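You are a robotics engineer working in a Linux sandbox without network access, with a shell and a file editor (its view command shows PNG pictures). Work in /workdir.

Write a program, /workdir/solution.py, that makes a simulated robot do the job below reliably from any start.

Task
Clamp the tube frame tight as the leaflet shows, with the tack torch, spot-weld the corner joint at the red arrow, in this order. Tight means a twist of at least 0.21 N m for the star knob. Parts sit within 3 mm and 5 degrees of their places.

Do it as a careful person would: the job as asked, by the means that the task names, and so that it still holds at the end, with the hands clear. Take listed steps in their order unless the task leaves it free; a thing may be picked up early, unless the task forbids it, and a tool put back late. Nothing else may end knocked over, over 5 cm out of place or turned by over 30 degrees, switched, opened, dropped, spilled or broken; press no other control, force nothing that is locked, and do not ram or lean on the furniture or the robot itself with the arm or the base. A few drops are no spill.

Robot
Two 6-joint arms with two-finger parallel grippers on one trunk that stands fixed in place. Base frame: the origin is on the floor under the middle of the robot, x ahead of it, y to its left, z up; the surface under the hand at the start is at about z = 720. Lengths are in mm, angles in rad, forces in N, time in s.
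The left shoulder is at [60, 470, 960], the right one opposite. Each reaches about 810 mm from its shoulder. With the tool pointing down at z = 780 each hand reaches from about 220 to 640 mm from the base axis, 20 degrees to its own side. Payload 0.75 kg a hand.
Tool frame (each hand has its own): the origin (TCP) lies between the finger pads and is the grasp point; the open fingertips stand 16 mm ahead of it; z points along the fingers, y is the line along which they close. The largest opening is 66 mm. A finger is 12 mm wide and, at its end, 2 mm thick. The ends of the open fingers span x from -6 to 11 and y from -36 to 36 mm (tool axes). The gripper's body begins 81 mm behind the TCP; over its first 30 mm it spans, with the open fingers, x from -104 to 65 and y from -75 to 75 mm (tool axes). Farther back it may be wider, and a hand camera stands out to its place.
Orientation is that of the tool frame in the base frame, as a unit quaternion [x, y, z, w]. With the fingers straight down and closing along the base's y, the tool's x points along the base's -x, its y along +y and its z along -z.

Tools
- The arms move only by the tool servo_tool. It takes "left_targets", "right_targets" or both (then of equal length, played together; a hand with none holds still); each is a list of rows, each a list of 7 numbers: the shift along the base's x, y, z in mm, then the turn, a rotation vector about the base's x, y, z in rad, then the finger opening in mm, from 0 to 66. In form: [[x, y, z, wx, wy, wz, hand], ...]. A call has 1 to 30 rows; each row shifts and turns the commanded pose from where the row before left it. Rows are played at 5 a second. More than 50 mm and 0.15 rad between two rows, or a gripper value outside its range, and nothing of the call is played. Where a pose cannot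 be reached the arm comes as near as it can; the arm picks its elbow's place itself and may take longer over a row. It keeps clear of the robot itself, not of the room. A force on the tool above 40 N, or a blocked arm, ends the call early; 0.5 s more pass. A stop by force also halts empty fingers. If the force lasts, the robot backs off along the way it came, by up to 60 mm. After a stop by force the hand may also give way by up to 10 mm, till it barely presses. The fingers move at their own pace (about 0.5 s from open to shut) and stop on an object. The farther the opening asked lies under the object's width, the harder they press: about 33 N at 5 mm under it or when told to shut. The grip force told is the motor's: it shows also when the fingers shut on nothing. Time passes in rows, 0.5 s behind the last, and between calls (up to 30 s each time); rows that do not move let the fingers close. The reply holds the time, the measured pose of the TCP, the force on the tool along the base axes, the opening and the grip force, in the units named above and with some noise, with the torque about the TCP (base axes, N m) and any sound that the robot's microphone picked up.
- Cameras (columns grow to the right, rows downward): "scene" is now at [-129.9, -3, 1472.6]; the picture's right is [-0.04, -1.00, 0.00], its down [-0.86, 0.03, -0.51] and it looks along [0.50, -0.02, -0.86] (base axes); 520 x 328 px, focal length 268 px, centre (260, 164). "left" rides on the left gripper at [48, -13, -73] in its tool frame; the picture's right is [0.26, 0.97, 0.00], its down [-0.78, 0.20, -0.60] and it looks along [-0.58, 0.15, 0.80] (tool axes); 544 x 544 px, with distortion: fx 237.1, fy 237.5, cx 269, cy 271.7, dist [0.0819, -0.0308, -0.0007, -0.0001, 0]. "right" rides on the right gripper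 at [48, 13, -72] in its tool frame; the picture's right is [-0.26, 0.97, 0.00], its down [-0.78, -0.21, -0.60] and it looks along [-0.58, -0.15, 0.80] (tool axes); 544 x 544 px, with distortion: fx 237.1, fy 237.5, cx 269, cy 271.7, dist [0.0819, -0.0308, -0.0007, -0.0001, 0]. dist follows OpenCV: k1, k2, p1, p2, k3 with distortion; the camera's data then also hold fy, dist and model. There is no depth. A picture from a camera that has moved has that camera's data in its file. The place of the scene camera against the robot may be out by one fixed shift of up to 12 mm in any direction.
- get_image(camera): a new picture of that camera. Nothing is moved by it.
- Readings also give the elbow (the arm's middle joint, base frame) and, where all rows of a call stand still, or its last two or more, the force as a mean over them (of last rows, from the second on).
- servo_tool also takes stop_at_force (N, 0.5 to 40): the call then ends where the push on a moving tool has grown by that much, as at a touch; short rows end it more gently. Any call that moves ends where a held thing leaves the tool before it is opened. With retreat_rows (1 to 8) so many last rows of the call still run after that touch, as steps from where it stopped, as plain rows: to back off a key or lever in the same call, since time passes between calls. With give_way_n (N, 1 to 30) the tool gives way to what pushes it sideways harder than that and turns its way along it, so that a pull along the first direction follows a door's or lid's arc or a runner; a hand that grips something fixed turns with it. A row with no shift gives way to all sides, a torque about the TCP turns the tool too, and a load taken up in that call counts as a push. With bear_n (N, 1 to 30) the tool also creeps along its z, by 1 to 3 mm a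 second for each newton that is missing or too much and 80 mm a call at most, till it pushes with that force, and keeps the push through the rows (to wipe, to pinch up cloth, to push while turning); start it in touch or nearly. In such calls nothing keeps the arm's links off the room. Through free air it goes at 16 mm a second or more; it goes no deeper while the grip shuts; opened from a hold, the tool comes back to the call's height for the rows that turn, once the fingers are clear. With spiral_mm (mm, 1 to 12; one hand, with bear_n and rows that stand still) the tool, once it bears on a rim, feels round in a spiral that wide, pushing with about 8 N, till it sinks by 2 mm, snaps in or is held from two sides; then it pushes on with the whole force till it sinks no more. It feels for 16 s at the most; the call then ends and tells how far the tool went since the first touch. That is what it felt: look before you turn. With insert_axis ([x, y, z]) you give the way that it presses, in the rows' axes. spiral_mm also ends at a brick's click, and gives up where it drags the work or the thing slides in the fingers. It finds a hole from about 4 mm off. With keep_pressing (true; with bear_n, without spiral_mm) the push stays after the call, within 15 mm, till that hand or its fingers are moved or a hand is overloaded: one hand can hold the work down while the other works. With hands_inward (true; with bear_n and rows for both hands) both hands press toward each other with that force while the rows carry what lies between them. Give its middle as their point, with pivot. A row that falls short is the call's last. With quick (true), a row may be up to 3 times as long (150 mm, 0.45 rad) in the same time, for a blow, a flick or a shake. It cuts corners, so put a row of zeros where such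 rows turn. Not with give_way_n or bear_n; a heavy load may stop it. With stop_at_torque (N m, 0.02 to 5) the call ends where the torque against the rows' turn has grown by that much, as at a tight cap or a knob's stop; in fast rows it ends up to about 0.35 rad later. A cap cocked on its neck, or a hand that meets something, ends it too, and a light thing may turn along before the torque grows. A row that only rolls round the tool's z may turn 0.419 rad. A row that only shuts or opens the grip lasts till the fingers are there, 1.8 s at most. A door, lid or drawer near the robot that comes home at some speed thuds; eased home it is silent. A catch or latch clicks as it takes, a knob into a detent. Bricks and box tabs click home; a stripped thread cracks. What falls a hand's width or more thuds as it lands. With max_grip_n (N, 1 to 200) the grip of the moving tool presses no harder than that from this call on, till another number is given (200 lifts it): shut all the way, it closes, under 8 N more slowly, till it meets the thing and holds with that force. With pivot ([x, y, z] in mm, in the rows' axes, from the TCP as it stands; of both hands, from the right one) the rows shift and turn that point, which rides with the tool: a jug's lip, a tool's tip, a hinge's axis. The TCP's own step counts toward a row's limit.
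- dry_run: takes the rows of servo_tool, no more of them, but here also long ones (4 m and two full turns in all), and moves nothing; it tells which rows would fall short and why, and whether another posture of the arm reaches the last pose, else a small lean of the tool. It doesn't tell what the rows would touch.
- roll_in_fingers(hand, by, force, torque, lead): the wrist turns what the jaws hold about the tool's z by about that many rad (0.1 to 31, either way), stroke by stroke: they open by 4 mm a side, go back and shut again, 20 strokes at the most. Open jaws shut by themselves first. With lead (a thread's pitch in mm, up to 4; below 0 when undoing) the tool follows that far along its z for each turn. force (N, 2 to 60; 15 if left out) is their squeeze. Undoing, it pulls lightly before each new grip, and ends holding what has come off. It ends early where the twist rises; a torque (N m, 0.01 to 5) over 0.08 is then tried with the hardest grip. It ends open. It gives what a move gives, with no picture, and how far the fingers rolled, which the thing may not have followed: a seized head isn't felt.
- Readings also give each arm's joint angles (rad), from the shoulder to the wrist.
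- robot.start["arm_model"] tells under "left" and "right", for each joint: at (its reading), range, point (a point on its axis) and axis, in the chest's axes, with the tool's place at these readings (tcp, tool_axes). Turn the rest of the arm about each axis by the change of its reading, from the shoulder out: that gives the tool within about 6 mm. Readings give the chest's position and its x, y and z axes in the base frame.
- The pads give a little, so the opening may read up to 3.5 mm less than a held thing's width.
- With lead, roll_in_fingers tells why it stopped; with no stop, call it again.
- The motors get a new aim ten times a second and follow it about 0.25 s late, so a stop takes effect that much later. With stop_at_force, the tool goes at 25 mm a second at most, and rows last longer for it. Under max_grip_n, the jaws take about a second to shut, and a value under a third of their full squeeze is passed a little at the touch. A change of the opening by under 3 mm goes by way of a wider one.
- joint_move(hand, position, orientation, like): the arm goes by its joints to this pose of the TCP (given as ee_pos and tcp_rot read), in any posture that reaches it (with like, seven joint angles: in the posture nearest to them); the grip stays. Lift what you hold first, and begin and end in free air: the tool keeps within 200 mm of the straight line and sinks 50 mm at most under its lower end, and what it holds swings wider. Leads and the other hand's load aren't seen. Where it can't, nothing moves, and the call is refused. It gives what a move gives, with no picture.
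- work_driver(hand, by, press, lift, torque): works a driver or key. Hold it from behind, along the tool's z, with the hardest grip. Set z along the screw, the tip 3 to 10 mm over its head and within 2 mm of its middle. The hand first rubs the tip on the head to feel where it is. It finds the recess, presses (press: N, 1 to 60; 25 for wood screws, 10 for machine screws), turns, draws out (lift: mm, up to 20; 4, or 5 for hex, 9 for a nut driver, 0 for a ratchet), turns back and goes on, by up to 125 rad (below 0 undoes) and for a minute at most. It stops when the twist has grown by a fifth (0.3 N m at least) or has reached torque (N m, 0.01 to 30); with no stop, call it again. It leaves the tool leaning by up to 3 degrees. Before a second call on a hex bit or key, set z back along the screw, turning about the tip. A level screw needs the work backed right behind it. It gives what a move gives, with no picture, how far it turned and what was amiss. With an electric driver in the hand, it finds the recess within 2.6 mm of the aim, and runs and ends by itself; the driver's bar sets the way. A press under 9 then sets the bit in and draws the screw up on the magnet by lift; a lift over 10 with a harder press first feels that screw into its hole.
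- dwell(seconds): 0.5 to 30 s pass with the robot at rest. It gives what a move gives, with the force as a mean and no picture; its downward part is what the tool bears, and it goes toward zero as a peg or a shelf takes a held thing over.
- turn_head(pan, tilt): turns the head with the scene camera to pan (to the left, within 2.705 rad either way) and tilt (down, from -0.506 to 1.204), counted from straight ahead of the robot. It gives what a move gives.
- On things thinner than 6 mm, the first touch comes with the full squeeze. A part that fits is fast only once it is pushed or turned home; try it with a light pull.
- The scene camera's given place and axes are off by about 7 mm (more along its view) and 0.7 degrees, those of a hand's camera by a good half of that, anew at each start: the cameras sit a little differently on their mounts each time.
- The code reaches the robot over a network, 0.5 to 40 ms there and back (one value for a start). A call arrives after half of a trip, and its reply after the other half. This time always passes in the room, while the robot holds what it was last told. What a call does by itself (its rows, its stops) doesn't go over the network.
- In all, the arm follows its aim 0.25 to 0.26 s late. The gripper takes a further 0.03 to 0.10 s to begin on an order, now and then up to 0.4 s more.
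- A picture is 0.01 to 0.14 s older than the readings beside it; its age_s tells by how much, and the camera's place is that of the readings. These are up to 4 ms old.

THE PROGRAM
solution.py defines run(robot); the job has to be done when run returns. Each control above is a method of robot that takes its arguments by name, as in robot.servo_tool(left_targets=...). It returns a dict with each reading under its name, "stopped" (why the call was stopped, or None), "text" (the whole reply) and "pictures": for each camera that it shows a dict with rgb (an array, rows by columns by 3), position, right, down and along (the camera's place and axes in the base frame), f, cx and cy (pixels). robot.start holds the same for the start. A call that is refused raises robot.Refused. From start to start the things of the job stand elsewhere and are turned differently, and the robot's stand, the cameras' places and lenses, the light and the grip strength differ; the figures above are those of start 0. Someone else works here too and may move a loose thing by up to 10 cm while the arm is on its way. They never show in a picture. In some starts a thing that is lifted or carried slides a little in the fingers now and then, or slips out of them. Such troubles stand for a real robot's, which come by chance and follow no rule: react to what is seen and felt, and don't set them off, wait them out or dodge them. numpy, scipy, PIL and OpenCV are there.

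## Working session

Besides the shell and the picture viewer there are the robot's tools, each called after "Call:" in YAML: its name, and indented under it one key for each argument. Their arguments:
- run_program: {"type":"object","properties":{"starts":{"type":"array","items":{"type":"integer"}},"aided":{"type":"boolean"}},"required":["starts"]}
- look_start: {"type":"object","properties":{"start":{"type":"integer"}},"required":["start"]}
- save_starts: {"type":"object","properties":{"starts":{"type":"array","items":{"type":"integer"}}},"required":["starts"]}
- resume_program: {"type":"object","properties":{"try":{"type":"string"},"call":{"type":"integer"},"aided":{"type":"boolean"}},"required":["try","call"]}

Start 0 reads:
t: 0.0
left_ee_pos: [343.7, 82.3, 987.6]
left_tcp_rot: [0.0, 1.0, 0.005, -0.004]
left_ft_force: [0.2, -0.1, -0.2]
left_ft_torque: [-0.03, 0.03, 0.0]
left_grip_width: 65.9
left_gripper_force: 0.1
left_joint angles: [0.939, 0.449, 0.0, 1.18, 0.002, 1.529, 0.937]
left_elbow: [168.9, 322.1, 1204.1]
right_ee_pos: [358.9, -214.8, 1046.0]
right_tcp_rot: [-0.001, 1.0, -0.004, -0.003]
right_ft_force: [0.8, -0.7, 0.1]
right_ft_torque: [-0.05, -0.02, 0.0]
right_grip_width: 65.9
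right_gripper_force: 0.1
right_joint angles: [0.707, 0.12, 0.0, 1.466, -0.002, 1.564, 0.705]
right_elbow: [131.9, -407.9, 1250.9]
chest position: [-0.0, -0.0, 960.0]
chest axes: [[1.0, 0.0, 0.0], [0.0, 1.0, 0.0], [0.0, 0.0, 1.0]]
head pan, tilt: [-0.038, 1.042]
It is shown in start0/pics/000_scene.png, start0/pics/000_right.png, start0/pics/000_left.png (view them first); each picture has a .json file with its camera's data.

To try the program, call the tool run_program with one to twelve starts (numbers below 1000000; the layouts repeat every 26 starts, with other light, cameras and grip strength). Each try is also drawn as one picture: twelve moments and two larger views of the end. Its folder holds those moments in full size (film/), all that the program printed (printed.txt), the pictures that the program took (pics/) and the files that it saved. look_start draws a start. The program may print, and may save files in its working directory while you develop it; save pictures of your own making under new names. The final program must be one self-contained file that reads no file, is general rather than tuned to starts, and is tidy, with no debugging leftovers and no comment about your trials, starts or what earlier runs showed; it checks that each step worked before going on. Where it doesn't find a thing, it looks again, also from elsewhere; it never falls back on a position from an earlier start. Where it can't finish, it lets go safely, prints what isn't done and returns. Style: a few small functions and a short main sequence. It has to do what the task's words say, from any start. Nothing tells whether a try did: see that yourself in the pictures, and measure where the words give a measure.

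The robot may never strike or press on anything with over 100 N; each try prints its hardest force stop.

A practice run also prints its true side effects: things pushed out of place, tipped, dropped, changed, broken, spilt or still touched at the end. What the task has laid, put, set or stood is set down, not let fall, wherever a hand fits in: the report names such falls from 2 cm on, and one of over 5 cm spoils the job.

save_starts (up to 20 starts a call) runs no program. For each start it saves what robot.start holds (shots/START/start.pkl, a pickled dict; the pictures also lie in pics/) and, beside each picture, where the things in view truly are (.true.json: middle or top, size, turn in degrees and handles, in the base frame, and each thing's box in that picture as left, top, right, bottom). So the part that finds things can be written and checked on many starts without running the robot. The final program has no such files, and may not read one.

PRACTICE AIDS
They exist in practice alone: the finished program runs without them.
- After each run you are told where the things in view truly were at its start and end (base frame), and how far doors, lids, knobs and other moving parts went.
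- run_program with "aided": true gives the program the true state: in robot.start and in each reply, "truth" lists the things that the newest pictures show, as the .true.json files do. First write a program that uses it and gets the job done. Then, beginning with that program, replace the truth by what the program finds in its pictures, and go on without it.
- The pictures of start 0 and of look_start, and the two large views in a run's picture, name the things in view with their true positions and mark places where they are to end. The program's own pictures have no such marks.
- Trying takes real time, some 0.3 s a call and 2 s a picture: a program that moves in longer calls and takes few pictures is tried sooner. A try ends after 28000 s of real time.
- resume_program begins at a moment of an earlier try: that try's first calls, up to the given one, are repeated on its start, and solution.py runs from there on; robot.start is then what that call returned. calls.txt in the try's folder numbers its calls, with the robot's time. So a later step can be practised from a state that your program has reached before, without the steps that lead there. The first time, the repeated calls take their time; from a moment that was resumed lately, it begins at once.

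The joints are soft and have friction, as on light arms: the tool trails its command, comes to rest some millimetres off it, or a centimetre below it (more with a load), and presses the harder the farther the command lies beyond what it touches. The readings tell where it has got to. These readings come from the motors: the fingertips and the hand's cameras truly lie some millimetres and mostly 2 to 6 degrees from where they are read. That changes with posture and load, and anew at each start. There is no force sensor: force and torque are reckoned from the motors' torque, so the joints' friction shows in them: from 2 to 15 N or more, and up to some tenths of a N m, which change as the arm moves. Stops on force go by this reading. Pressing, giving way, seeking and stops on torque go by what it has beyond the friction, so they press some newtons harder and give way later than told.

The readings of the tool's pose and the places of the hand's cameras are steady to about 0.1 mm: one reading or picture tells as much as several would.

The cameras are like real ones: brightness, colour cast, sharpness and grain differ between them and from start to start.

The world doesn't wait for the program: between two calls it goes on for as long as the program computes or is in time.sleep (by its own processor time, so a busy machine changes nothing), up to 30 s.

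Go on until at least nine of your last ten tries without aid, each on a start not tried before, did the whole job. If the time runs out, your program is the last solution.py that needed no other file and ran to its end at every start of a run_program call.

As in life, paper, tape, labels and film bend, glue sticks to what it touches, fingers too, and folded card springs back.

```bash
cd /workdir; ls -laR . | head -50; cat start0/pics/*.json; nproc; free -g
```

```text
.:
total 16
drwxr-xr-x  4 agent agent 4096 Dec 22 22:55 .
drwxr-xr-x 22 root  root  4096 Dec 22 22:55 ..
drwxr-xr-x  2 agent agent 4096 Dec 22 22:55 pics
drwxr-xr-x  3 agent agent 4096 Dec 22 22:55 start0

./pics:
total 8
drwxr-xr-x 2 agent agent 4096 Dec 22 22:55 .
drwxr-xr-x 4 agent agent 4096 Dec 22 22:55 ..

./start0:
total 12
drwxr-xr-x 3 agent agent 4096 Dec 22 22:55 .
drwxr-xr-x 4 agent agent 4096 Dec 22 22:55 ..
drwxr-xr-x 2 agent agent 4096 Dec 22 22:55 pics

./start0/pics:
total 916
drwxr-xr-x 2 agent agent   4096 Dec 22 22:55 .
drwxr-xr-x 3 agent agent   4096 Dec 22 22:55 ..
-rw-r--r-- 1 agent agent    272 Jan  1  1970 000_left.json
-rw-r--r-- 1 agent agent 341617 Jan  1  1970 000_left.png
-rw-r--r-- 1 agent agent    277 Jan  1  1970 000_right.json
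-rw-r--r-- 1 agent agent 346392 Jan  1  1970 000_right.png
-rw-r--r-- 1 agent agent    196 Jan  1  1970 000_scene.json
-rw-r--r-- 1 agent agent 223990 Jan  1  1970 000_scene.png
{"position": [295.7, 68.3, 1059.7], "right": [-0.2544, 0.967, 0.0131], "down": [0.7813, 0.1975, 0.5922], "along": [0.57, 0.1609, -0.8057], "f": 237.1, "cx": 269.0, "cy": 271.7, "fy": 237.5, "dist": [0.0819, -0.0308, -0.0007, -0.0001, 0], "model": "radial", "age_s": 0.089}{"position": [311.8, -202.4, 1117.9], "right": [0.2557, 0.9667, -0.008], "down": [0.779, -0.2012, 0.5939], "along": [0.5725, -0.1581, -0.8046], "f": 237.1, "cx": 269.0, "cy": 271.7, "fy": 237.5, "dist": [0.0819, -0.0308, -0.0007, -0.0001, 0], "model": "radial", "age_s": 0.084}{"position": [-129.9, -3.0, 1472.6], "right": [-0.038, -0.9993, 0.0], "down": [-0.8625, 0.0328, -0.5051], "along": [0.5047, -0.0192, -0.8631], "f": 267.8, "cx": 260.0, "cy": 164.0, "age_s": 0.098}2
               total        used        free      shared  buff/cache   available
Mem:               3           0           3           0           0           3
Swap:              0           0           0
```

View /workdir/start0/pics/000_scene.png

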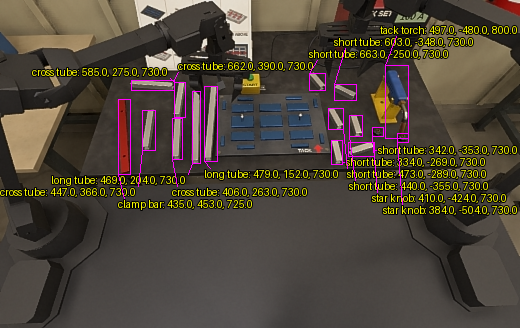

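View /workdir/start0/pics/000_right.png

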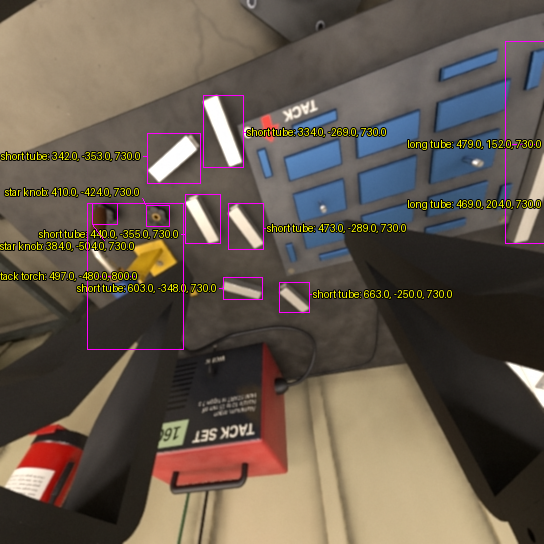

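View /workdir/start0/pics/000_left.png

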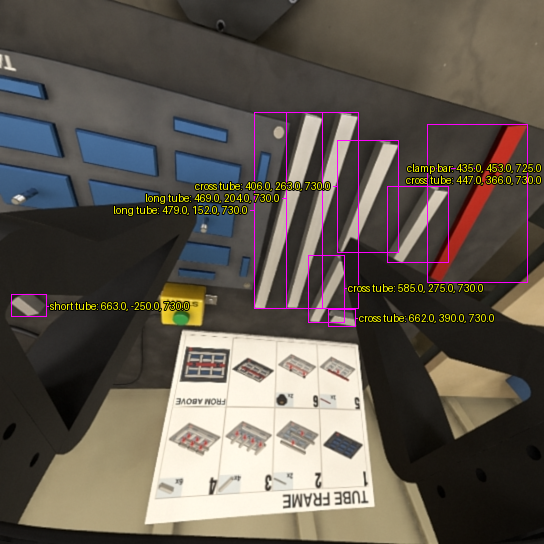

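Call:
save_starts:
  starts: [0,1,2,3,4,5,6,7,8,9,10,11,12]

```text
shots/0: start.pkl, pics/000_scene.true.json, pics/000_right.true.json, pics/000_left.true.json
shots/1: start.pkl, pics/000_scene.true.json, pics/000_right.true.json, pics/000_left.true.json
shots/2: start.pkl, pics/000_scene.true.json, pics/000_right.true.json, pics/000_left.true.json
shots/3: start.pkl, pics/000_scene.true.json, pics/000_right.true.json, pics/000_left.true.json
shots/4: start.pkl, pics/000_scene.true.json, pics/000_right.true.json, pics/000_left.true.json
shots/5: start.pkl, pics/000_scene.true.json, pics/000_right.true.json, pics/000_left.true.json
shots/6: start.pkl, pics/000_scene.true.json, pics/000_right.true.json, pics/000_left.true.json
shots/7: start.pkl, pics/000_scene.true.json, pics/000_right.true.json, pics/000_left.true.json
shots/8: start.pkl, pics/000_scene.true.json, pics/000_right.true.json, pics/000_left.true.json
shots/9: start.pkl, pics/000_scene.true.json, pics/000_right.true.json, pics/000_left.true.json
shots/10: start.pkl, pics/000_scene.true.json, pics/000_right.true.json, pics/000_left.true.json
shots/11: start.pkl, pics/000_scene.true.json, pics/000_right.true.json, pics/000_left.true.json
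shots/12: start.pkl, pics/000_scene.true.json, pics/000_right.true.json, pics/000_left.true.json
```

Call:
save_starts:
  starts: [13,14,15,16,17,18,19,20,21,22,23,24,25]

```text
shots/13: start.pkl, pics/000_scene.true.json, pics/000_right.true.json, pics/000_left.true.json
shots/14: start.pkl, pics/000_scene.true.json, pics/000_right.true.json, pics/000_left.true.json
shots/15: start.pkl, pics/000_scene.true.json, pics/000_right.true.json, pics/000_left.true.json
shots/16: start.pkl, pics/000_scene.true.json, pics/000_right.true.json, pics/000_left.true.json
shots/17: start.pkl, pics/000_scene.true.json, pics/000_right.true.json, pics/000_left.true.json
shots/18: start.pkl, pics/000_scene.true.json, pics/000_right.true.json, pics/000_left.true.json
shots/19: start.pkl, pics/000_scene.true.json, pics/000_right.true.json, pics/000_left.true.json
shots/20: start.pkl, pics/000_scene.true.json, pics/000_right.true.json, pics/000_left.true.json
shots/21: start.pkl, pics/000_scene.true.json, pics/000_right.true.json, pics/000_left.true.json
shots/22: start.pkl, pics/000_scene.true.json, pics/000_right.true.json, pics/000_left.true.json
shots/23: start.pkl, pics/000_scene.true.json, pics/000_right.true.json, pics/000_left.true.json
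shots/24: start.pkl, pics/000_scene.true.json, pics/000_right.true.json, pics/000_left.true.json
shots/25: start.pkl, pics/000_scene.true.json, pics/000_right.true.json, pics/000_left.true.json
```

```bash
cd /workdir; ls -R shots/0; cat shots/0/pics/000_scene.true.json; echo; python3 -c "
import pickle
s=pickle.load(open('shots/0/start.pkl','rb'))
for k,v in s.items():
    if k=='pictures':
        for c,p in v.items(): print(c,{a:(b.shape if a=='rgb' else b) for a,b in p.items()})
    else: print(k,':',v)
"; python3 -V; python3 -c "import cv2,scipy,numpy;print(cv2.__version__,scipy.__version__,numpy.__version__)"; pip list 2>/dev/null
```

```text
shots/0:
pics
start.pkl

shots/0/pics:
000_left.json
000_left.png
000_left.true.json
000_right.json
000_right.png
000_right.true.json
000_scene.json
000_scene.png
000_scene.true.json
{"time_s": 0.0, "things": [{"name": "long tube", "centre": [479.0, 152.0, 730.0], "size": [320.0, 20.0, 20.0], "yaw": 0.0, "tilt": 0, "foot_top_z": [720.0, 740.0], "box": [204, 86, 217, 161]}, {"name": "long tube", "centre": [469.0, 204.0, 730.0], "size": [320.0, 20.0, 20.0], "yaw": 4.0, "tilt": 0, "foot_top_z": [720.0, 740.0], "box": [192, 91, 200, 163]}, {"name": "cross tube", "centre": [406.0, 263.0, 730.0], "size": [159.0, 20.0, 20.0], "yaw": 4.0, "tilt": 0, "foot_top_z": [720.0, 740.0], "box": [172, 118, 182, 159]}, {"name": "cross tube", "centre": [585.0, 275.0, 730.0], "size": [159.0, 20.0, 20.0], "yaw": 0.0, "tilt": 0, "foot_top_z": [720.0, 740.0], "box": [174, 82, 185, 117]}, {"name": "cross tube", "centre": [447.0, 366.0, 730.0], "size": [159.0, 20.0, 20.0], "yaw": 3.0, "tilt": 0, "foot_top_z": [720.0, 740.0], "box": [142, 110, 155, 150]}, {"name": "cross tube", "centre": [662.0, 390.0, 730.0], "size": [159.0, 20.0, 20.0], "yaw": 83.0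, "tilt": 0, "foot_top_z": [720.0, 740.0], "box": [131, 80, 174, 90]}, {"name": "short tube", "centre": [334.0, -269.0, 730.0], "size": [79.0, 20.0, 20.0], "yaw": 1.0, "tilt": 0, "foot_top_z": [720.0, 740.0], "box": [331, 140, 342, 164]}, {"name": "short tube", "centre": [342.0, -353.0, 730.0], "size": [79.0, 20.0, 20.0], "yaw": 107.0, "tilt": 0, "foot_top_z": [720.0, 740.0], "box": [348, 142, 374, 156]}, {"name": "short tube", "centre": [473.0, -289.0, 730.0], "size": [79.0, 20.0, 20.0], "yaw": 14.0, "tilt": 0, "foot_top_z": [720.0, 740.0], "box": [328, 108, 343, 129]}, {"name": "short tube", "centre": [440.0, -355.0, 730.0], "size": [79.0, 20.0, 20.0], "yaw": 2.0, "tilt": 0, "foot_top_z": [720.0, 740.0], "box": [349, 115, 362, 136]}, {"name": "short tube", "centre": [663.0, -250.0, 730.0], "size": [79.0, 20.0, 20.0], "yaw": 25.0, "tilt": 0, "foot_top_z": [720.0, 740.0], "box": [309, 73, 325, 90]}, {"name": "short tube", "centre": [603.0, -348.0, 730.0], "size": [79.0, 20.0, 20.0], "yaw": -128.0, "tilt": 0, "foot_top_z": [720.0, 740.0], "box": [334, 84, 356, 100]}, {"name": "clamp bar", "centre": [435.0, 453.0, 725.0], "size": [320.0, 25.0, 10.0], "yaw": 15.0, "tilt": 0, "foot_top_z": [720.0, 730.0], "box": [118, 99, 130, 174]}, {"name": "star knob", "centre": [410.0, -424.0, 730.0], "size": [32.0, 32.0, 20.0], "yaw": -166.0, "tilt": 0, "foot_top_z": [720.0, 740.0], "box": [372, 127, 383, 136]}, {"name": "star knob", "centre": [384.0, -504.0, 730.0], "size": [32.0, 32.0, 20.0], "yaw": 120.0, "tilt": 0, "foot_top_z": [720.0, 740.0], "box": [397, 133, 408, 142]}, {"name": "tack torch", "centre": [497.0, -480.0, 800.0], "size": [267.0, 32.0, 81.0], "yaw": 180.0, "tilt": 0, "foot_top_z": [760.0, 841.0], "handles": [[525.0, -480.0, 823.0]], "box": [385, 65, 408, 138]}]}
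stopped : None
text : t: 0.0
left_ee_pos: [343.7, 82.3, 987.6]
left_tcp_rot: [0.0, 1.0, 0.005, -0.004]
left_ft_force: [0.2, -0.1, -0.2]
left_ft_torque: [-0.03, 0.03, 0.0]
left_grip_width: 65.9
left_gripper_force: 0.1
left_joint angles: [0.939, 0.449, 0.0, 1.18, 0.002, 1.529, 0.937]
left_elbow: [168.9, 322.1, 1204.1]
right_ee_pos: [358.9, -214.8, 1046.0]
right_tcp_rot: [-0.001, 1.0, -0.004, -0.003]
right_ft_force: [0.8, -0.7, 0.1]
right_ft_torque: [-0.05, -0.02, 0.0]
right_grip_width: 65.9
right_gripper_force: 0.1
right_joint angles: [0.707, 0.12, 0.0, 1.466, -0.002, 1.564, 0.705]
right_elbow: [131.9, -407.9, 1250.9]
chest position: [-0.0, -0.0, 960.0]
chest axes: [[1.0, 0.0, 0.0], [0.0, 1.0, 0.0], [0.0, 0.0, 1.0]]
head pan, tilt: [-0.038, 1.042]
t : 0.0
left_ee_pos : [343.7, 82.3, 987.6]
left_tcp_rot : [0.0, 1.0, 0.005, -0.004]
left_ft_force : [0.2, -0.1, -0.2]
left_ft_torque : [-0.03, 0.03, 0.0]
left_grip_width : 65.9
left_gripper_force : 0.1
left_joint angles : [0.939, 0.449, 0.0, 1.18, 0.002, 1.529, 0.937]
left_elbow : [168.9, 322.1, 1204.1]
right_ee_pos : [358.9, -214.8, 1046.0]
right_tcp_rot : [-0.001, 1.0, -0.004, -0.003]
right_ft_force : [0.8, -0.7, 0.1]
right_ft_torque : [-0.05, -0.02, 0.0]
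right_grip_width : 65.9
right_gripper_force : 0.1
right_joint angles : [0.707, 0.12, 0.0, 1.466, -0.002, 1.564, 0.705]
right_elbow : [131.9, -407.9, 1250.9]
chest position : [-0.0, -0.0, 960.0]
chest axes : [[1.0, 0.0, 0.0], [0.0, 1.0, 0.0], [0.0, 0.0, 1.0]]
head pan, tilt : [-0.038, 1.042]
scene {'position': array([-129.9,   -3. , 1472.6]), 'right': array([-0.038 , -0.9993,  0.    ]), 'down': array([-0.8625,  0.0328, -0.5051]), 'along': array([ 0.5047, -0.0192, -0.8631]), 'f': 267.8, 'cx': 260.0, 'cy': 164.0, 'age_s': 0.098, 'rgb': (328, 520, 3)}
right {'position': array([ 311.8, -202.4, 1117.9]), 'right': array([ 0.2557,  0.9667, -0.008 ]), 'down': array([ 0.779 , -0.2012,  0.5939]), 'along': array([ 0.5725, -0.1581, -0.8046]), 'f': 237.1, 'cx': 269.0, 'cy': 271.7, 'fy': 237.5, 'dist': array([ 0.0819, -0.0308, -0.0007, -0.0001,  0.    ]), 'model': 'radial', 'age_s': 0.084, 'rgb': (544, 544, 3)}
left {'position': array([ 295.7,   68.3, 1059.7]), 'right': array([-0.2544,  0.967 ,  0.0131]), 'down': array([0.7813, 0.1975, 0.5922]), 'along': array([ 0.57  ,  0.1609, -0.8057]), 'f': 237.1, 'cx': 269.0, 'cy': 271.7, 'fy': 237.5, 'dist': array([ 0.0819, -0.0308, -0.0007, -0.0001,  0.    ]), 'model': 'radial', 'age_s': 0.089, 'rgb': (544, 544, 3)}
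arm_model : {'left': {'at': [0.93864, 0.44907, 0.0, 1.17932, 0.0014, 1.52821, 0.93707], 'range': [[-3.05433, 3.05433], [-1.81514, 1.22173], [0.0, 0.0], [0.03491, 3.10669], [-3.05433, 3.05433], [-1.8326, 2.19911], [-3.05433, 3.05433]], 'point': [[60.0, 470.0, -48.0], [60.0, 470.0, 0.0], [60.0, 470.0, 0.0], [168.7, 321.7, 244.4], [286.6, 160.6, 232.9], [345.6, 80.1, 227.2], [344.6, 81.2, 122.4]], 'axis': [[0.0, 0.0, -1.0], [0.8067, 0.5909, 0.0], [0.0, 0.0, 0.0], [0.8067, 0.5909, 0.0], [-0.59, 0.8054, 0.0575], [0.8067, 0.591, -0.0014], [0.0099, -0.0112, 0.9999]], 'slides': [False, False, False, False, False, False, False], 'tcp': [343.7, 82.3, 27.4], 'tool_axes': [[-1.0, 0.0006, 0.0091], [0.0007, 0.9999, 0.0112], [-0.0091, 0.0112, -0.9999]]}, 'right': {'at': [0.70703, 0.12043, 0.0, 1.46695, -0.00105, 1.56399, 0.70511], 'range': [[-3.05433, 3.05433], [-1.81514, 1.22173], [0.0, 0.0], [0.03491, 3.10669], [-3.05433, 3.05433], [-1.8326, 2.19911], [-3.05433, 3.05433]], 'point': [[60.0, -470.0, -48.0], [60.0, -470.0, 0.0], [60.0, -470.0, 0.0], [132.3, -408.2, 290.7], [284.4, -278.3, 287.4], [360.4, -213.3, 285.7], [359.7, -214.1, 181.0]], 'axis': [[0.0, 0.0, 1.0], [-0.6496, 0.7603, 0.0], [0.0, 0.0, 0.0], [-0.6496, 0.7603, 0.0], [0.7602, 0.6495, -0.0165], [-0.6496, 0.7603, -0.001], [-0.0067, -0.007, -1.0]], 'slides': [False, False, False, False, False, False, False], 'tcp': [359.1, -214.8, 86.0], 'tool_axes': [[-1.0, -0.0011, 0.0059], [-0.0011, 1.0, -0.007], [-0.0059, -0.007, -1.0]]}}
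Python 3.13.15
4.12.0 1.16.1 2.3.5
```

```bash
cd /workdir; mkdir -p tmp; python3 -c "
import cv2,numpy as np
im=cv2.imread('shots/0/pics/000_left.png')
c=im[320:535,135:385][::-1,::-1]
cv2.imwrite('tmp/a.png',cv2.resize(c,None,fx=4,fy=4,interpolation=cv2.INTER_CUBIC))
im=cv2.imread('shots/0/pics/000_scene.png')
cv2.imwrite('tmp/b.png',cv2.resize(im[:200,90:440],None,fx=4,fy=4,interpolation=cv2.INTER_CUBIC))
ims=[cv2.imread(f'shots/{i}/pics/000_scene.png')[:220,40:480] for i in range(26)]
ims+= [ims[0]*0]*2
cv2.imwrite('tmp/c.png',np.vstack([np.hstack(ims[i*4:i*4+4]) for i in range(7)]))
"
```

```text
(no output)
```

View /workdir/tmp/a.png

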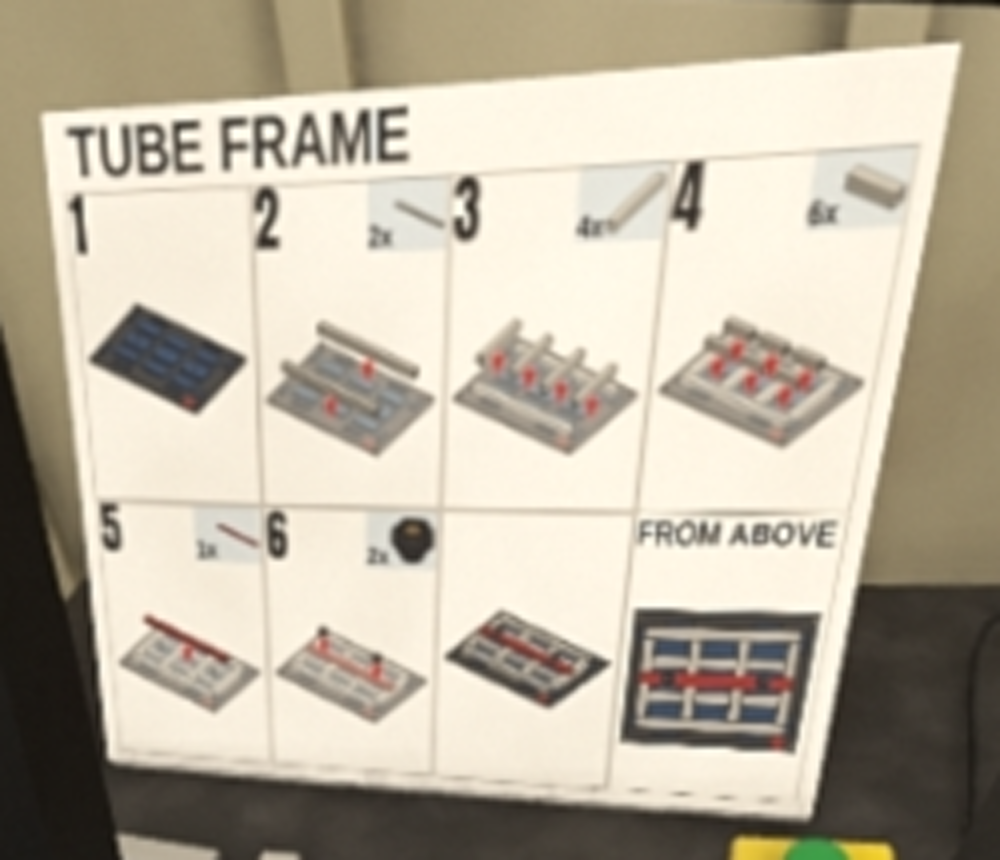

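View /workdir/tmp/b.png

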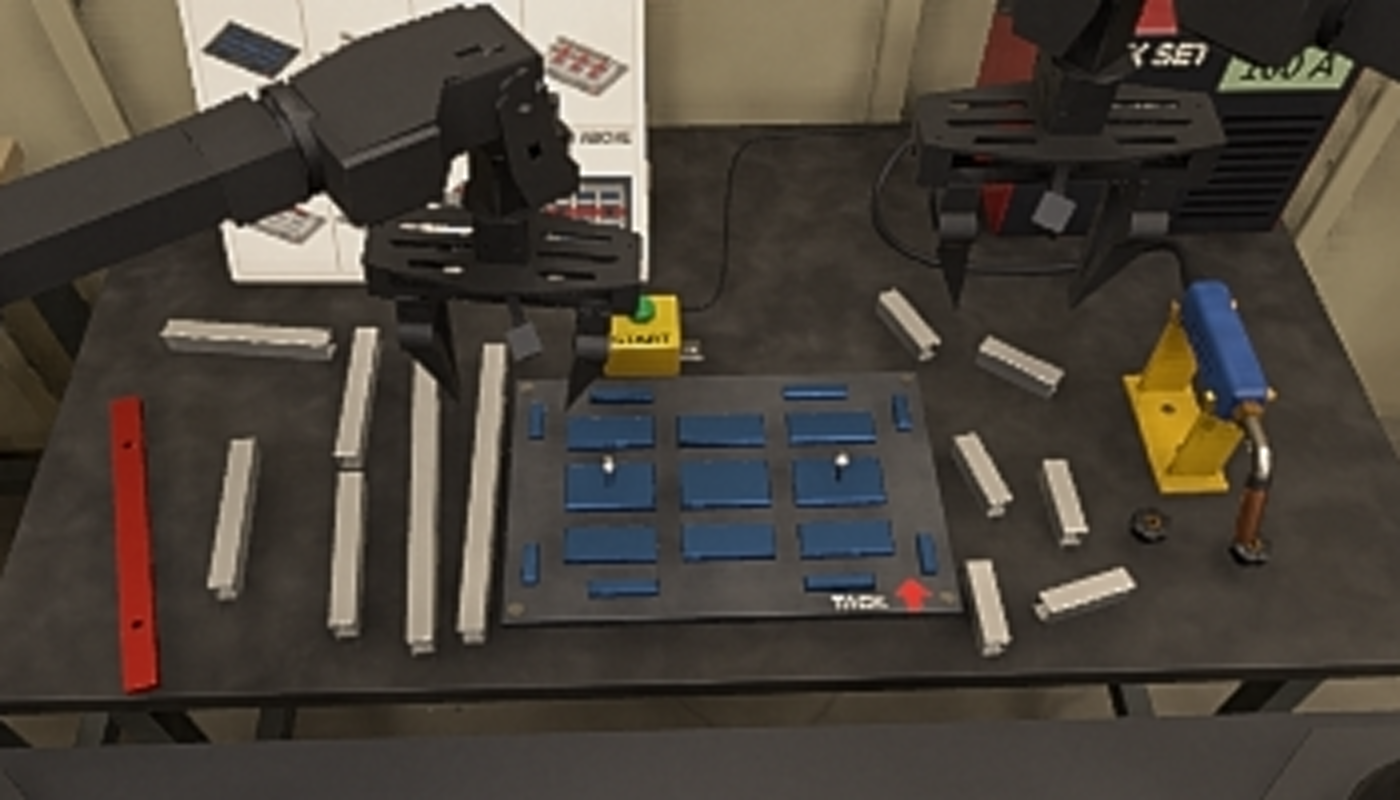

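View /workdir/tmp/c.png

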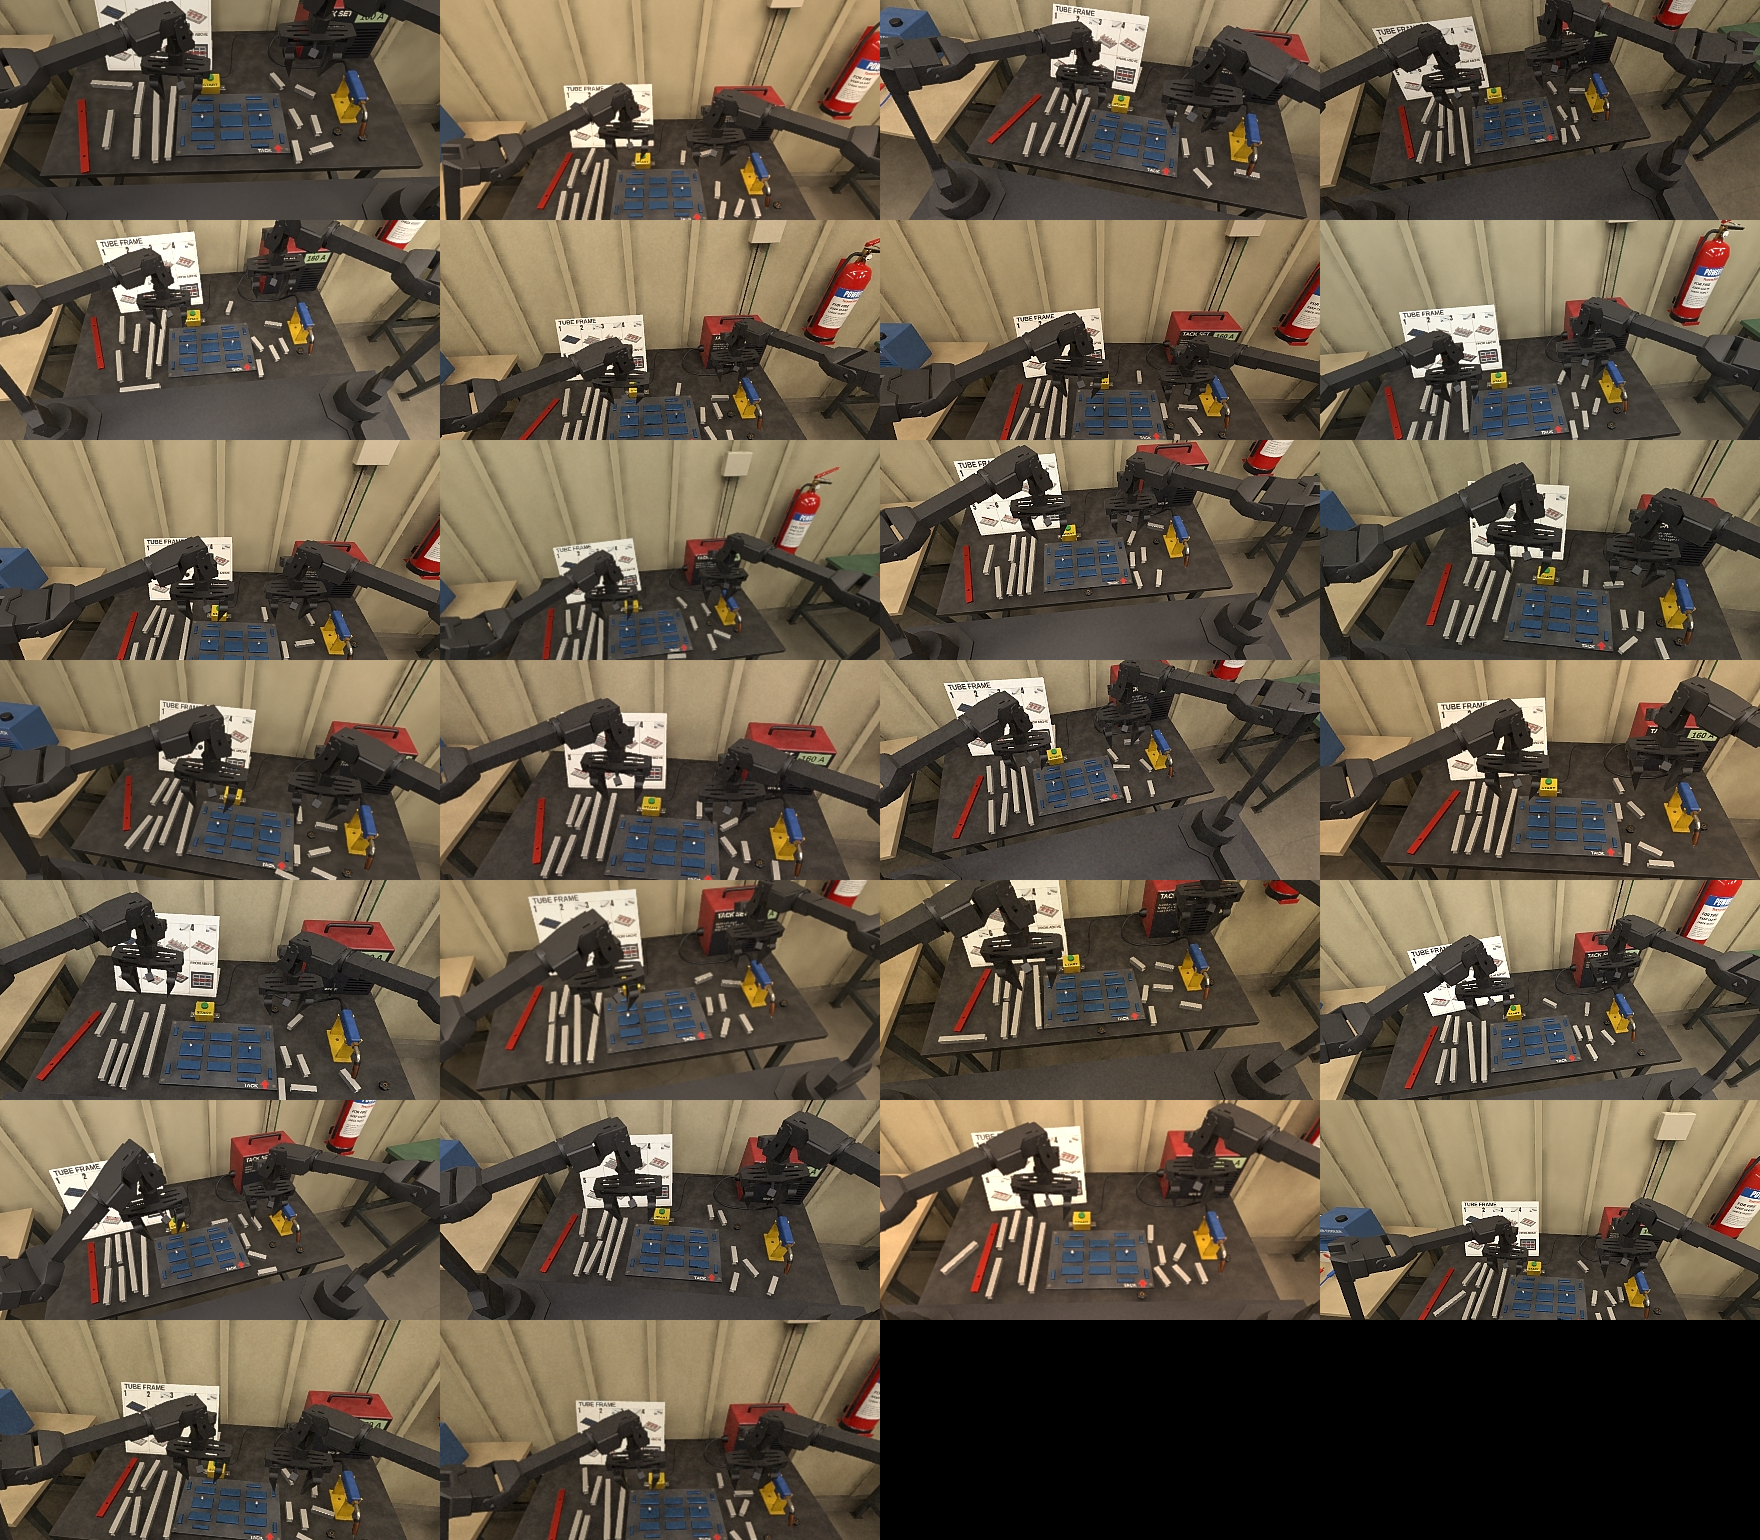

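```bash
cd /workdir; python3 -c "
import json,pickle,numpy as np
for i in range(26):
    s=pickle.load(open(f'shots/{i}/start.pkl','rb'))
    T=json.load(open(f'shots/{i}/pics/000_scene.true.json'))['things']
    p=s['pictures']['scene']
    print(i,'head',s['head pan, tilt'],'cam',p['position'],p['f'],'chest',s['chest position'],'L',s['left_ee_pos'],'R',s['right_ee_pos'], 'f',s['pictures']['left']['f'],s['pictures']['right']['f'], s['arm_model']['left']['point'][1])
    print('   ',' '.join('%s(%d,%d,%d|%d)'%(t['name'][:2],*t['centre'],t['yaw']) for t in T))
"
python3 -c "
import cv2,numpy as np
im=cv2.imread('shots/0/pics/000_right.png')
c=im[330:500,140:320][::-1,::-1]
cv2.imwrite('tmp/a.png',cv2.resize(c,None,fx=5,fy=5,interpolation=cv2.INTER_CUBIC))
"
```

```text
0 head [-0.038, 1.042] cam [-129.9   -3.  1472.6] 267.8 chest [-0.0, -0.0, 960.0] L [343.7, 82.3, 987.6] R [358.9, -214.8, 1046.0] f 237.1 237.1 [60.0, 470.0, 0.0]
    lo(479,152,730|0) lo(469,204,730|4) cr(406,263,730|4) cr(585,275,730|0) cr(447,366,730|3) cr(662,390,730|83) sh(334,-269,730|1) sh(342,-353,730|107) sh(473,-289,730|14) sh(440,-355,730|2) sh(663,-250,730|25) sh(603,-348,730|-128) cl(435,453,725|15) st(410,-424,730|-166) st(384,-504,730|120) ta(497,-480,800|180)
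1 head [-0.028, 0.84] cam [-114.8   -2.5 1489.8] 215.8 chest [-0.0, 0.0, 960.1] L [347.0, 70.7, 1028.7] R [316.5, -159.5, 1030.0] f 237.1 237.1 [60.0, 470.0, 0.0]
    lo(450,229,730|2) lo(428,274,730|0) cr(337,326,730|4) cr(610,323,730|-7) cr(348,381,730|6) cr(535,375,730|0) sh(325,-265,730|-20) sh(334,-401,730|177) sh(427,-265,730|-13) sh(336,-335,730|150) sh(623,-135,730|-10) sh(651,-263,730|109) cl(510,449,725|-7) st(262,-103,730|-55) st(343,-493,730|-118) ta(447,-430,800|180)
2 head [0.215, 1.016] cam [-129.4   16.9 1474.6] 237.8 chest [-0.1, -0.1, 960.0] L [374.6, 186.3, 986.0] R [272.3, -98.8, 1063.6] f 237.1 237.1 [60.0, 470.0, 0.0]
    lo(498,259,730|0) lo(541,304,730|2) cr(403,360,730|0) cr(637,356,730|5) cr(385,430,730|8) cr(612,412,730|0) sh(347,-237,730|-137) sh(396,-395,730|87) sh(471,-174,730|9) sh(447,-265,730|6) sh(671,-113,730|16) sh(699,-190,730|-18) cl(488,536,725|162) st(660,-257,730|4) st(604,-288,730|144) ta(497,-380,800|180)
3 head [-0.195, 1.103] cam [-136.4  -14.  1468. ] 195.9 chest [0.0, -0.1, 959.9] L [330.6, 127.0, 1014.2] R [321.7, -148.7, 1064.1] f 237.1 237.1 [60.0, 470.0, 0.0]
    lo(441,218,730|-176) lo(504,281,730|3) cr(396,327,730|0) cr(585,325,730|0) cr(409,395,730|-11) cr(621,384,730|-16) sh(345,-224,730|-9) sh(351,-279,730|5) sh(478,-248,730|-167) sh(455,-306,730|-4) sh(654,-238,730|15) sh(608,-362,730|-103) cl(518,487,725|14) st(414,-394,730|-14) st(543,-320,730|67) ta(497,-430,800|180)
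4 head [-0.091, 1.107] cam [-135.6   -6.6 1467.7] 201.1 chest [0.1, 0.1, 960.0] L [336.6, 109.6, 981.4] R [364.4, -205.1, 1050.5] f 237.1 237.1 [60.0, 470.0, 0.0]
    lo(507,211,730|177) lo(446,259,730|-1) cr(239,291,730|92) cr(507,326,730|1) cr(359,390,730|10) cr(566,403,730|6) sh(287,-213,730|0) sh(394,-343,730|10) sh(415,-225,730|24) sh(359,-290,730|12) sh(658,-126,730|-22) sh(524,-323,730|73) cl(510,515,725|16) st(357,-410,730|179) ta(447,-430,800|180) fr(415,-10,746|-90)
5 head [-0.049, 0.761] cam [-110.1   -4.7 1497.2] 220.8 chest [0.2, -0.0, 960.0] L [342.8, 88.2, 1006.1] R [454.0, -287.8, 971.8] f 237.1 237.1 [60.0, 470.0, 0.0]
    lo(535,204,730|-1) lo(503,251,730|-1) cr(399,299,730|0) cr(596,293,730|-1) cr(390,346,730|2) cr(595,384,730|-172) sh(373,-240,730|17) sh(351,-313,730|-4) sh(477,-229,730|-10) sh(498,-299,730|6) sh(641,-142,730|-13) sh(575,-332,730|-93) cl(469,489,725|159) st(356,-400,730|38) st(474,-352,730|93) ta(497,-430,800|180)
6 head [0.017, 0.798] cam [-112.1    1.6 1493.6] 215.0 chest [0.1, -0.1, 960.0] L [282.7, 66.5, 1060.0] R [345.0, -235.8, 973.2] f 237.1 237.1 [60.0, 470.0, 0.0]
    lo(503,176,730|4) lo(492,228,730|2) cr(371,286,730|0) cr(573,275,730|-2) cr(401,348,730|-7) cr(585,325,730|0) sh(316,-281,730|-16) sh(397,-375,730|18) sh(471,-262,730|-1) sh(493,-373,730|-94) sh(689,-179,730|-2) sh(674,-332,730|-147) cl(474,406,725|3) st(355,-474,730|170) st(397,-277,730|164) ta(498,-480,800|-180)
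7 head [-0.127, 0.768] cam [-111.1  -12.2 1496.5] 241.9 chest [0.1, 0.1, 960.0] L [390.2, 149.7, 972.4] R [363.3, -207.3, 1043.2] f 237.1 237.1 [60.0, 470.0, 0.0]
    lo(600,211,730|-173) lo(548,281,730|2) cr(420,337,730|-2) cr(621,335,730|3) cr(427,394,730|-2) cr(650,377,730|-1) sh(386,-216,730|-4) sh(427,-274,730|-9) sh(533,-259,730|175) sh(490,-339,730|152) sh(685,-232,730|-28) sh(639,-333,730|-28) cl(588,503,725|-156) st(454,-415,730|-165) st(384,-366,730|-161) ta(548,-430,800|-180)
8 head [0.063, 0.775] cam [-110.9    6.  1495.9] 222.4 chest [0.1, -0.0, 960.0] L [277.5, 83.8, 1073.7] R [320.2, -152.0, 1042.2] f 237.1 237.1 [60.0, 470.0, 0.0]
    lo(499,199,730|2) lo(415,284,730|-2) cr(359,330,730|2) cr(535,325,730|0) cr(332,388,730|7) cr(553,372,730|-8) sh(260,-243,730|-106) sh(335,-386,730|-87) sh(408,-219,730|1) sh(446,-307,730|-78) sh(607,-155,730|4) sh(591,-358,730|11) cl(434,451,725|5) st(346,-289,730|18) st(451,-510,730|-155) ta(447,-430,800|180)
9 head [-0.159, 0.757] cam [-111.   -15.4 1497.5] 199.9 chest [-0.1, -0.1, 960.0] L [350.2, 51.4, 1027.0] R [376.6, -288.4, 1045.9] f 237.1 237.1 [60.0, 470.0, 0.0]
    lo(508,164,730|1) lo(533,214,730|-3) cr(429,267,730|3) cr(658,269,730|0) cr(446,329,730|-4) cr(634,329,730|11) sh(354,-167,730|86) sh(410,-345,730|0) sh(533,-293,730|0) sh(442,-408,730|52) sh(693,-269,730|22) sh(621,-386,730|7) cl(587,415,725|9) st(521,-372,730|-69) st(462,-492,730|-112) ta(547,-480,800|180)
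10 head [-0.112, 1.093] cam [-134.5   -8.2 1468.7] 206.7 chest [-0.0, 0.1, 960.0] L [342.2, 92.4, 1027.9] R [387.0, -158.0, 983.9] f 237.1 237.1 [60.0, 470.0, 0.0]
    lo(489,234,730|-2) lo(485,275,730|0) cr(409,315,730|-2) cr(585,325,730|0) cr(399,370,730|10) cr(532,428,730|-3) sh(346,-223,730|4) sh(344,-315,730|-17) sh(454,-220,730|-8) sh(477,-276,730|-9) sh(590,-241,730|-27) sh(650,-373,730|66) cl(472,516,725|-167) st(551,-354,730|-69) st(306,-7,730|-18) ta(497,-430,800|180)
11 head [0.117, 0.925] cam [-121.3   10.  1482.1] 243.9 chest [-0.2, 0.0, 959.8] L [279.3, 79.1, 1080.2] R [312.0, -166.8, 1046.1] f 237.1 237.1 [60.0, 470.0, 0.0]
    lo(515,222,730|179) lo(439,288,730|-1) cr(329,325,730|0) cr(575,329,730|-1) cr(346,384,730|4) cr(594,385,730|2) sh(310,-250,730|135) sh(308,-362,730|-170) sh(416,-245,730|3) sh(417,-306,730|-10) sh(610,-105,730|-3) sh(586,-219,730|100) cl(470,476,725|7) st(416,-378,730|30) st(343,-426,730|106) ta(447,-430,800|180)
12 head [0.187, 0.895] cam [-120.1   16.3 1484.6] 248.3 chest [-0.0, 0.1, 960.1] L [268.5, 108.8, 1070.4] R [330.2, -127.8, 1031.2] f 237.1 237.1 [60.0, 470.0, 0.0]
    lo(482,266,730|5) lo(513,332,730|1) cr(395,375,730|0) cr(634,382,730|-3) cr(391,432,730|-12) cr(618,429,730|-5) sh(308,-129,730|73) sh(337,-250,730|-109) sh(402,-161,730|1) sh(430,-241,730|115) sh(598,-169,730|3) sh(554,-274,730|-95) cl(539,548,725|-158) st(502,-215,730|-101) st(360,-329,730|-1) ta(497,-380,800|180)
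13 head [0.098, 0.864] cam [-116.9    8.8 1487.4] 261.8 chest [-0.1, -0.2, 959.9] L [323.8, 143.7, 1056.8] R [334.0, -114.9, 988.7] f 237.1 237.1 [60.0, 470.0, 0.0]
    lo(496,265,730|3) lo(499,324,730|5) cr(345,375,730|0) cr(544,374,730|-1) cr(332,424,730|3) cr(554,415,730|4) sh(309,-186,730|158) sh(347,-333,730|-5) sh(435,-184,730|29) sh(419,-242,730|3) sh(604,-81,730|0) sh(541,-197,730|128) cl(454,519,725|-161) st(262,-249,730|-103) st(373,-285,730|-87) ta(447,-380,800|180)
14 head [-0.258, 1.1] cam [-137.1  -18.5 1468.3] 198.2 chest [-0.1, -0.1, 959.7] L [344.0, 84.8, 1001.0] R [360.0, -213.5, 1018.1] f 237.1 237.1 [60.0, 470.0, 0.0]
    lo(459,167,730|2) lo(535,218,730|1) cr(401,267,730|-7) cr(605,266,730|0) cr(379,323,730|0) cr(584,328,730|3) sh(344,-269,730|-5) sh(350,-385,730|-8) sh(503,-291,730|-107) sh(486,-410,730|-161) sh(592,-271,730|16) sh(661,-396,730|-97) cl(468,420,725|-18) st(405,-513,730|107) ta(498,-480,800|-180) fr(465,-60,746|-90)
15 head [0.054, 0.885] cam [-117.9    4.8 1485.7] 265.1 chest [0.1, -0.1, 960.0] L [342.7, 90.4, 1045.4] R [355.1, -222.2, 1078.1] f 237.1 237.1 [60.0, 470.0, 0.0]
    lo(521,156,730|-4) lo(540,213,730|1) cr(448,266,730|-4) cr(632,271,730|2) cr(450,322,730|3) cr(636,321,730|4) sh(414,-343,730|-120) sh(358,-367,730|88) sh(583,-260,730|0) sh(393,-264,730|-11) sh(730,-281,730|13) sh(597,-327,730|31) cl(513,425,725|-15) st(499,-292,730|2) st(525,-558,730|-43) ta(548,-480,800|-180)
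16 head [0.065, 0.922] cam [-120.7    5.6 1482.4] 265.1 chest [-0.2, 0.1, 959.9] L [368.5, 199.0, 1044.9] R [394.8, -136.6, 971.5] f 237.1 237.1 [60.0, 470.0, 0.0]
    lo(465,276,730|0) lo(417,336,730|0) cr(345,374,730|-1) cr(562,406,730|3) cr(362,416,730|1) cr(541,481,730|-5) sh(281,-161,730|179) sh(289,-230,730|-91) sh(377,-239,730|13) sh(329,-383,730|26) sh(409,-184,730|11) sh(572,-234,730|-40) cl(426,572,725|163) st(315,-487,730|71) st(630,-162,730|101) ta(447,-380,800|180)
17 head [-0.175, 0.962] cam [-124.7  -14.5 1479. ] 261.1 chest [0.0, 0.1, 960.1] L [288.5, 27.7, 1049.0] R [446.1, -374.8, 1003.6] f 237.1 237.1 [60.0, 470.0, 0.0]
    lo(517,115,730|-8) lo(520,181,730|0) cr(445,225,730|0) cr(666,231,730|-7) cr(460,273,730|0) cr(635,275,730|0) sh(418,-358,730|-29) sh(422,-439,730|-176) sh(532,-330,730|-10) sh(542,-387,730|-9) sh(694,-353,730|-71) sh(641,-459,730|73) cl(616,379,725|165) st(492,-624,730|-93) ta(547,-530,800|180) fr(515,-110,746|-90)
18 head [-0.105, 1.045] cam [-130.5   -8.1 1472.2] 242.3 chest [0.1, 0.0, 960.0] L [276.5, 88.3, 1070.3] R [409.0, -329.1, 1075.4] f 237.1 237.1 [60.0, 470.0, 0.0]
    lo(546,155,730|3) lo(520,227,730|-3) cr(435,272,730|1) cr(616,273,730|-2) cr(369,416,730|-93) cr(598,317,730|2) sh(391,-276,730|-4) sh(420,-434,730|70) sh(501,-271,730|-18) sh(524,-350,730|-103) sh(674,-275,730|32) sh(642,-386,730|-115) cl(563,406,725|-14) st(348,-79,730|-100) st(529,-552,730|90) ta(547,-480,800|180)
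19 head [-0.161, 0.922] cam [-121.7  -13.8 1482.3] 211.8 chest [0.1, 0.0, 960.0] L [347.6, 69.6, 1039.1] R [424.8, -322.7, 1026.9] f 237.1 237.1 [60.0, 470.0, 0.0]
    lo(455,157,730|0) lo(459,211,730|6) cr(393,282,730|3) cr(586,285,730|1) cr(392,327,730|-5) cr(603,334,730|-7) sh(363,-301,730|9) sh(430,-397,730|19) sh(478,-269,730|6) sh(468,-320,730|-5) sh(695,-179,730|44) sh(623,-357,730|-19) cl(470,418,725|-11) st(325,-510,730|110) st(517,-425,730|34) ta(497,-480,800|180)
20 head [-0.281, 0.974] cam [-127.7  -22.9 1477.9] 216.7 chest [-0.0, -0.1, 960.1] L [290.5, 12.8, 1081.2] R [354.2, -320.1, 998.7] f 237.1 237.1 [60.0, 470.0, 0.0]
    lo(474,130,730|-3) lo(503,184,730|2) cr(395,225,730|0) cr(584,234,730|2) cr(399,280,730|-4) cr(574,280,730|-3) sh(286,-354,730|-93) sh(372,-342,730|-126) sh(468,-323,730|0) sh(558,-413,730|6) sh(613,-244,730|91) sh(594,-357,730|-174) cl(498,342,725|5) st(348,-537,730|-159) st(409,-434,730|-39) ta(497,-530,800|180)
21 head [0.093, 1.012] cam [-127.8    7.2 1474.8] 219.0 chest [0.1, -0.1, 960.1] L [270.9, 105.5, 1072.1] R [348.5, -230.8, 1065.7] f 237.1 237.1 [60.0, 470.0, 0.0]
    lo(415,232,730|-2) lo(435,275,730|0) cr(353,322,730|-8) cr(535,325,730|0) cr(341,370,730|1) cr(538,417,730|9) sh(285,-246,730|-16) sh(283,-388,730|-24) sh(412,-255,730|1) sh(355,-313,730|31) sh(653,-166,730|7) sh(620,-218,730|14) cl(425,490,725|-7) st(568,-283,730|-42) ta(448,-430,800|-180) fr(415,-10,746|-90)
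22 head [-0.019, 0.967] cam [-123.9   -1.6 1478.5] 246.3 chest [-0.1, 0.1, 960.0] L [334.0, 118.4, 1035.4] R [346.6, -233.6, 1061.3] f 237.1 237.1 [60.0, 470.0, 0.0]
    lo(429,224,730|-1) lo(463,273,730|2) cr(330,366,730|-1) cr(582,337,730|0) cr(421,515,730|-32) cr(542,382,730|3) sh(325,-232,730|-155) sh(337,-376,730|7) sh(420,-245,730|0) sh(333,-303,730|-150) sh(529,-219,730|172) sh(434,-318,730|147) cl(435,425,725|0) st(251,-151,730|98) st(401,-488,730|-147) ta(448,-430,800|-180)
23 head [0.087, 0.749] cam [-109.7    8.5 1498.3] 204.9 chest [0.2, -0.1, 960.0] L [380.4, 173.6, 977.2] R [308.9, -174.4, 1073.1] f 237.1 237.1 [60.0, 470.0, 0.0]
    lo(503,257,730|3) lo(483,332,730|-1) cr(385,374,730|2) cr(585,375,730|0) cr(396,466,730|148) cr(588,431,730|-11) sh(357,-199,730|9) sh(391,-252,730|7) sh(483,-190,730|-11) sh(515,-314,730|-1) sh(693,-149,730|31) sh(488,-262,730|20) cl(459,555,725|-1) st(431,-457,730|-67) st(339,-377,730|-37) ta(497,-380,800|180)
24 head [0.112, 0.845] cam [-115.7   10.3 1489.2] 252.7 chest [0.0, -0.1, 959.9] L [335.8, 112.3, 1022.3] R [333.4, -119.3, 1010.4] f 237.1 237.1 [60.0, 470.0, 0.0]
    lo(465,250,730|-176) lo(453,320,730|1) cr(386,374,730|11) cr(595,380,730|-7) cr(379,429,730|-1) cr(572,435,730|1) sh(345,-236,730|-118) sh(435,-233,730|0) sh(464,-182,730|1) sh(475,-305,730|72) sh(644,-189,730|25) sh(590,-288,730|-4) cl(526,496,725|-5) st(357,-424,730|-3) st(382,-319,730|-15) ta(497,-380,800|180)
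25 head [-0.023, 0.78] cam [-111.1   -2.1 1495.3] 232.8 chest [0.1, 0.1, 960.0] L [348.9, 61.2, 1016.8] R [339.0, -244.7, 1019.4] f 237.1 237.1 [60.0, 470.0, 0.0]
    lo(510,158,730|1) lo(505,215,730|7) cr(377,288,730|-1) cr(604,277,730|-2) cr(404,325,730|-1) cr(668,341,730|13) sh(333,-284,730|-156) sh(369,-341,730|-1) sh(484,-291,730|-178) sh(486,-350,730|149) sh(648,-282,730|-3) sh(564,-368,730|90) cl(454,415,725|7) st(340,-397,730|-32) st(410,-529,730|83) ta(497,-480,800|180)
```

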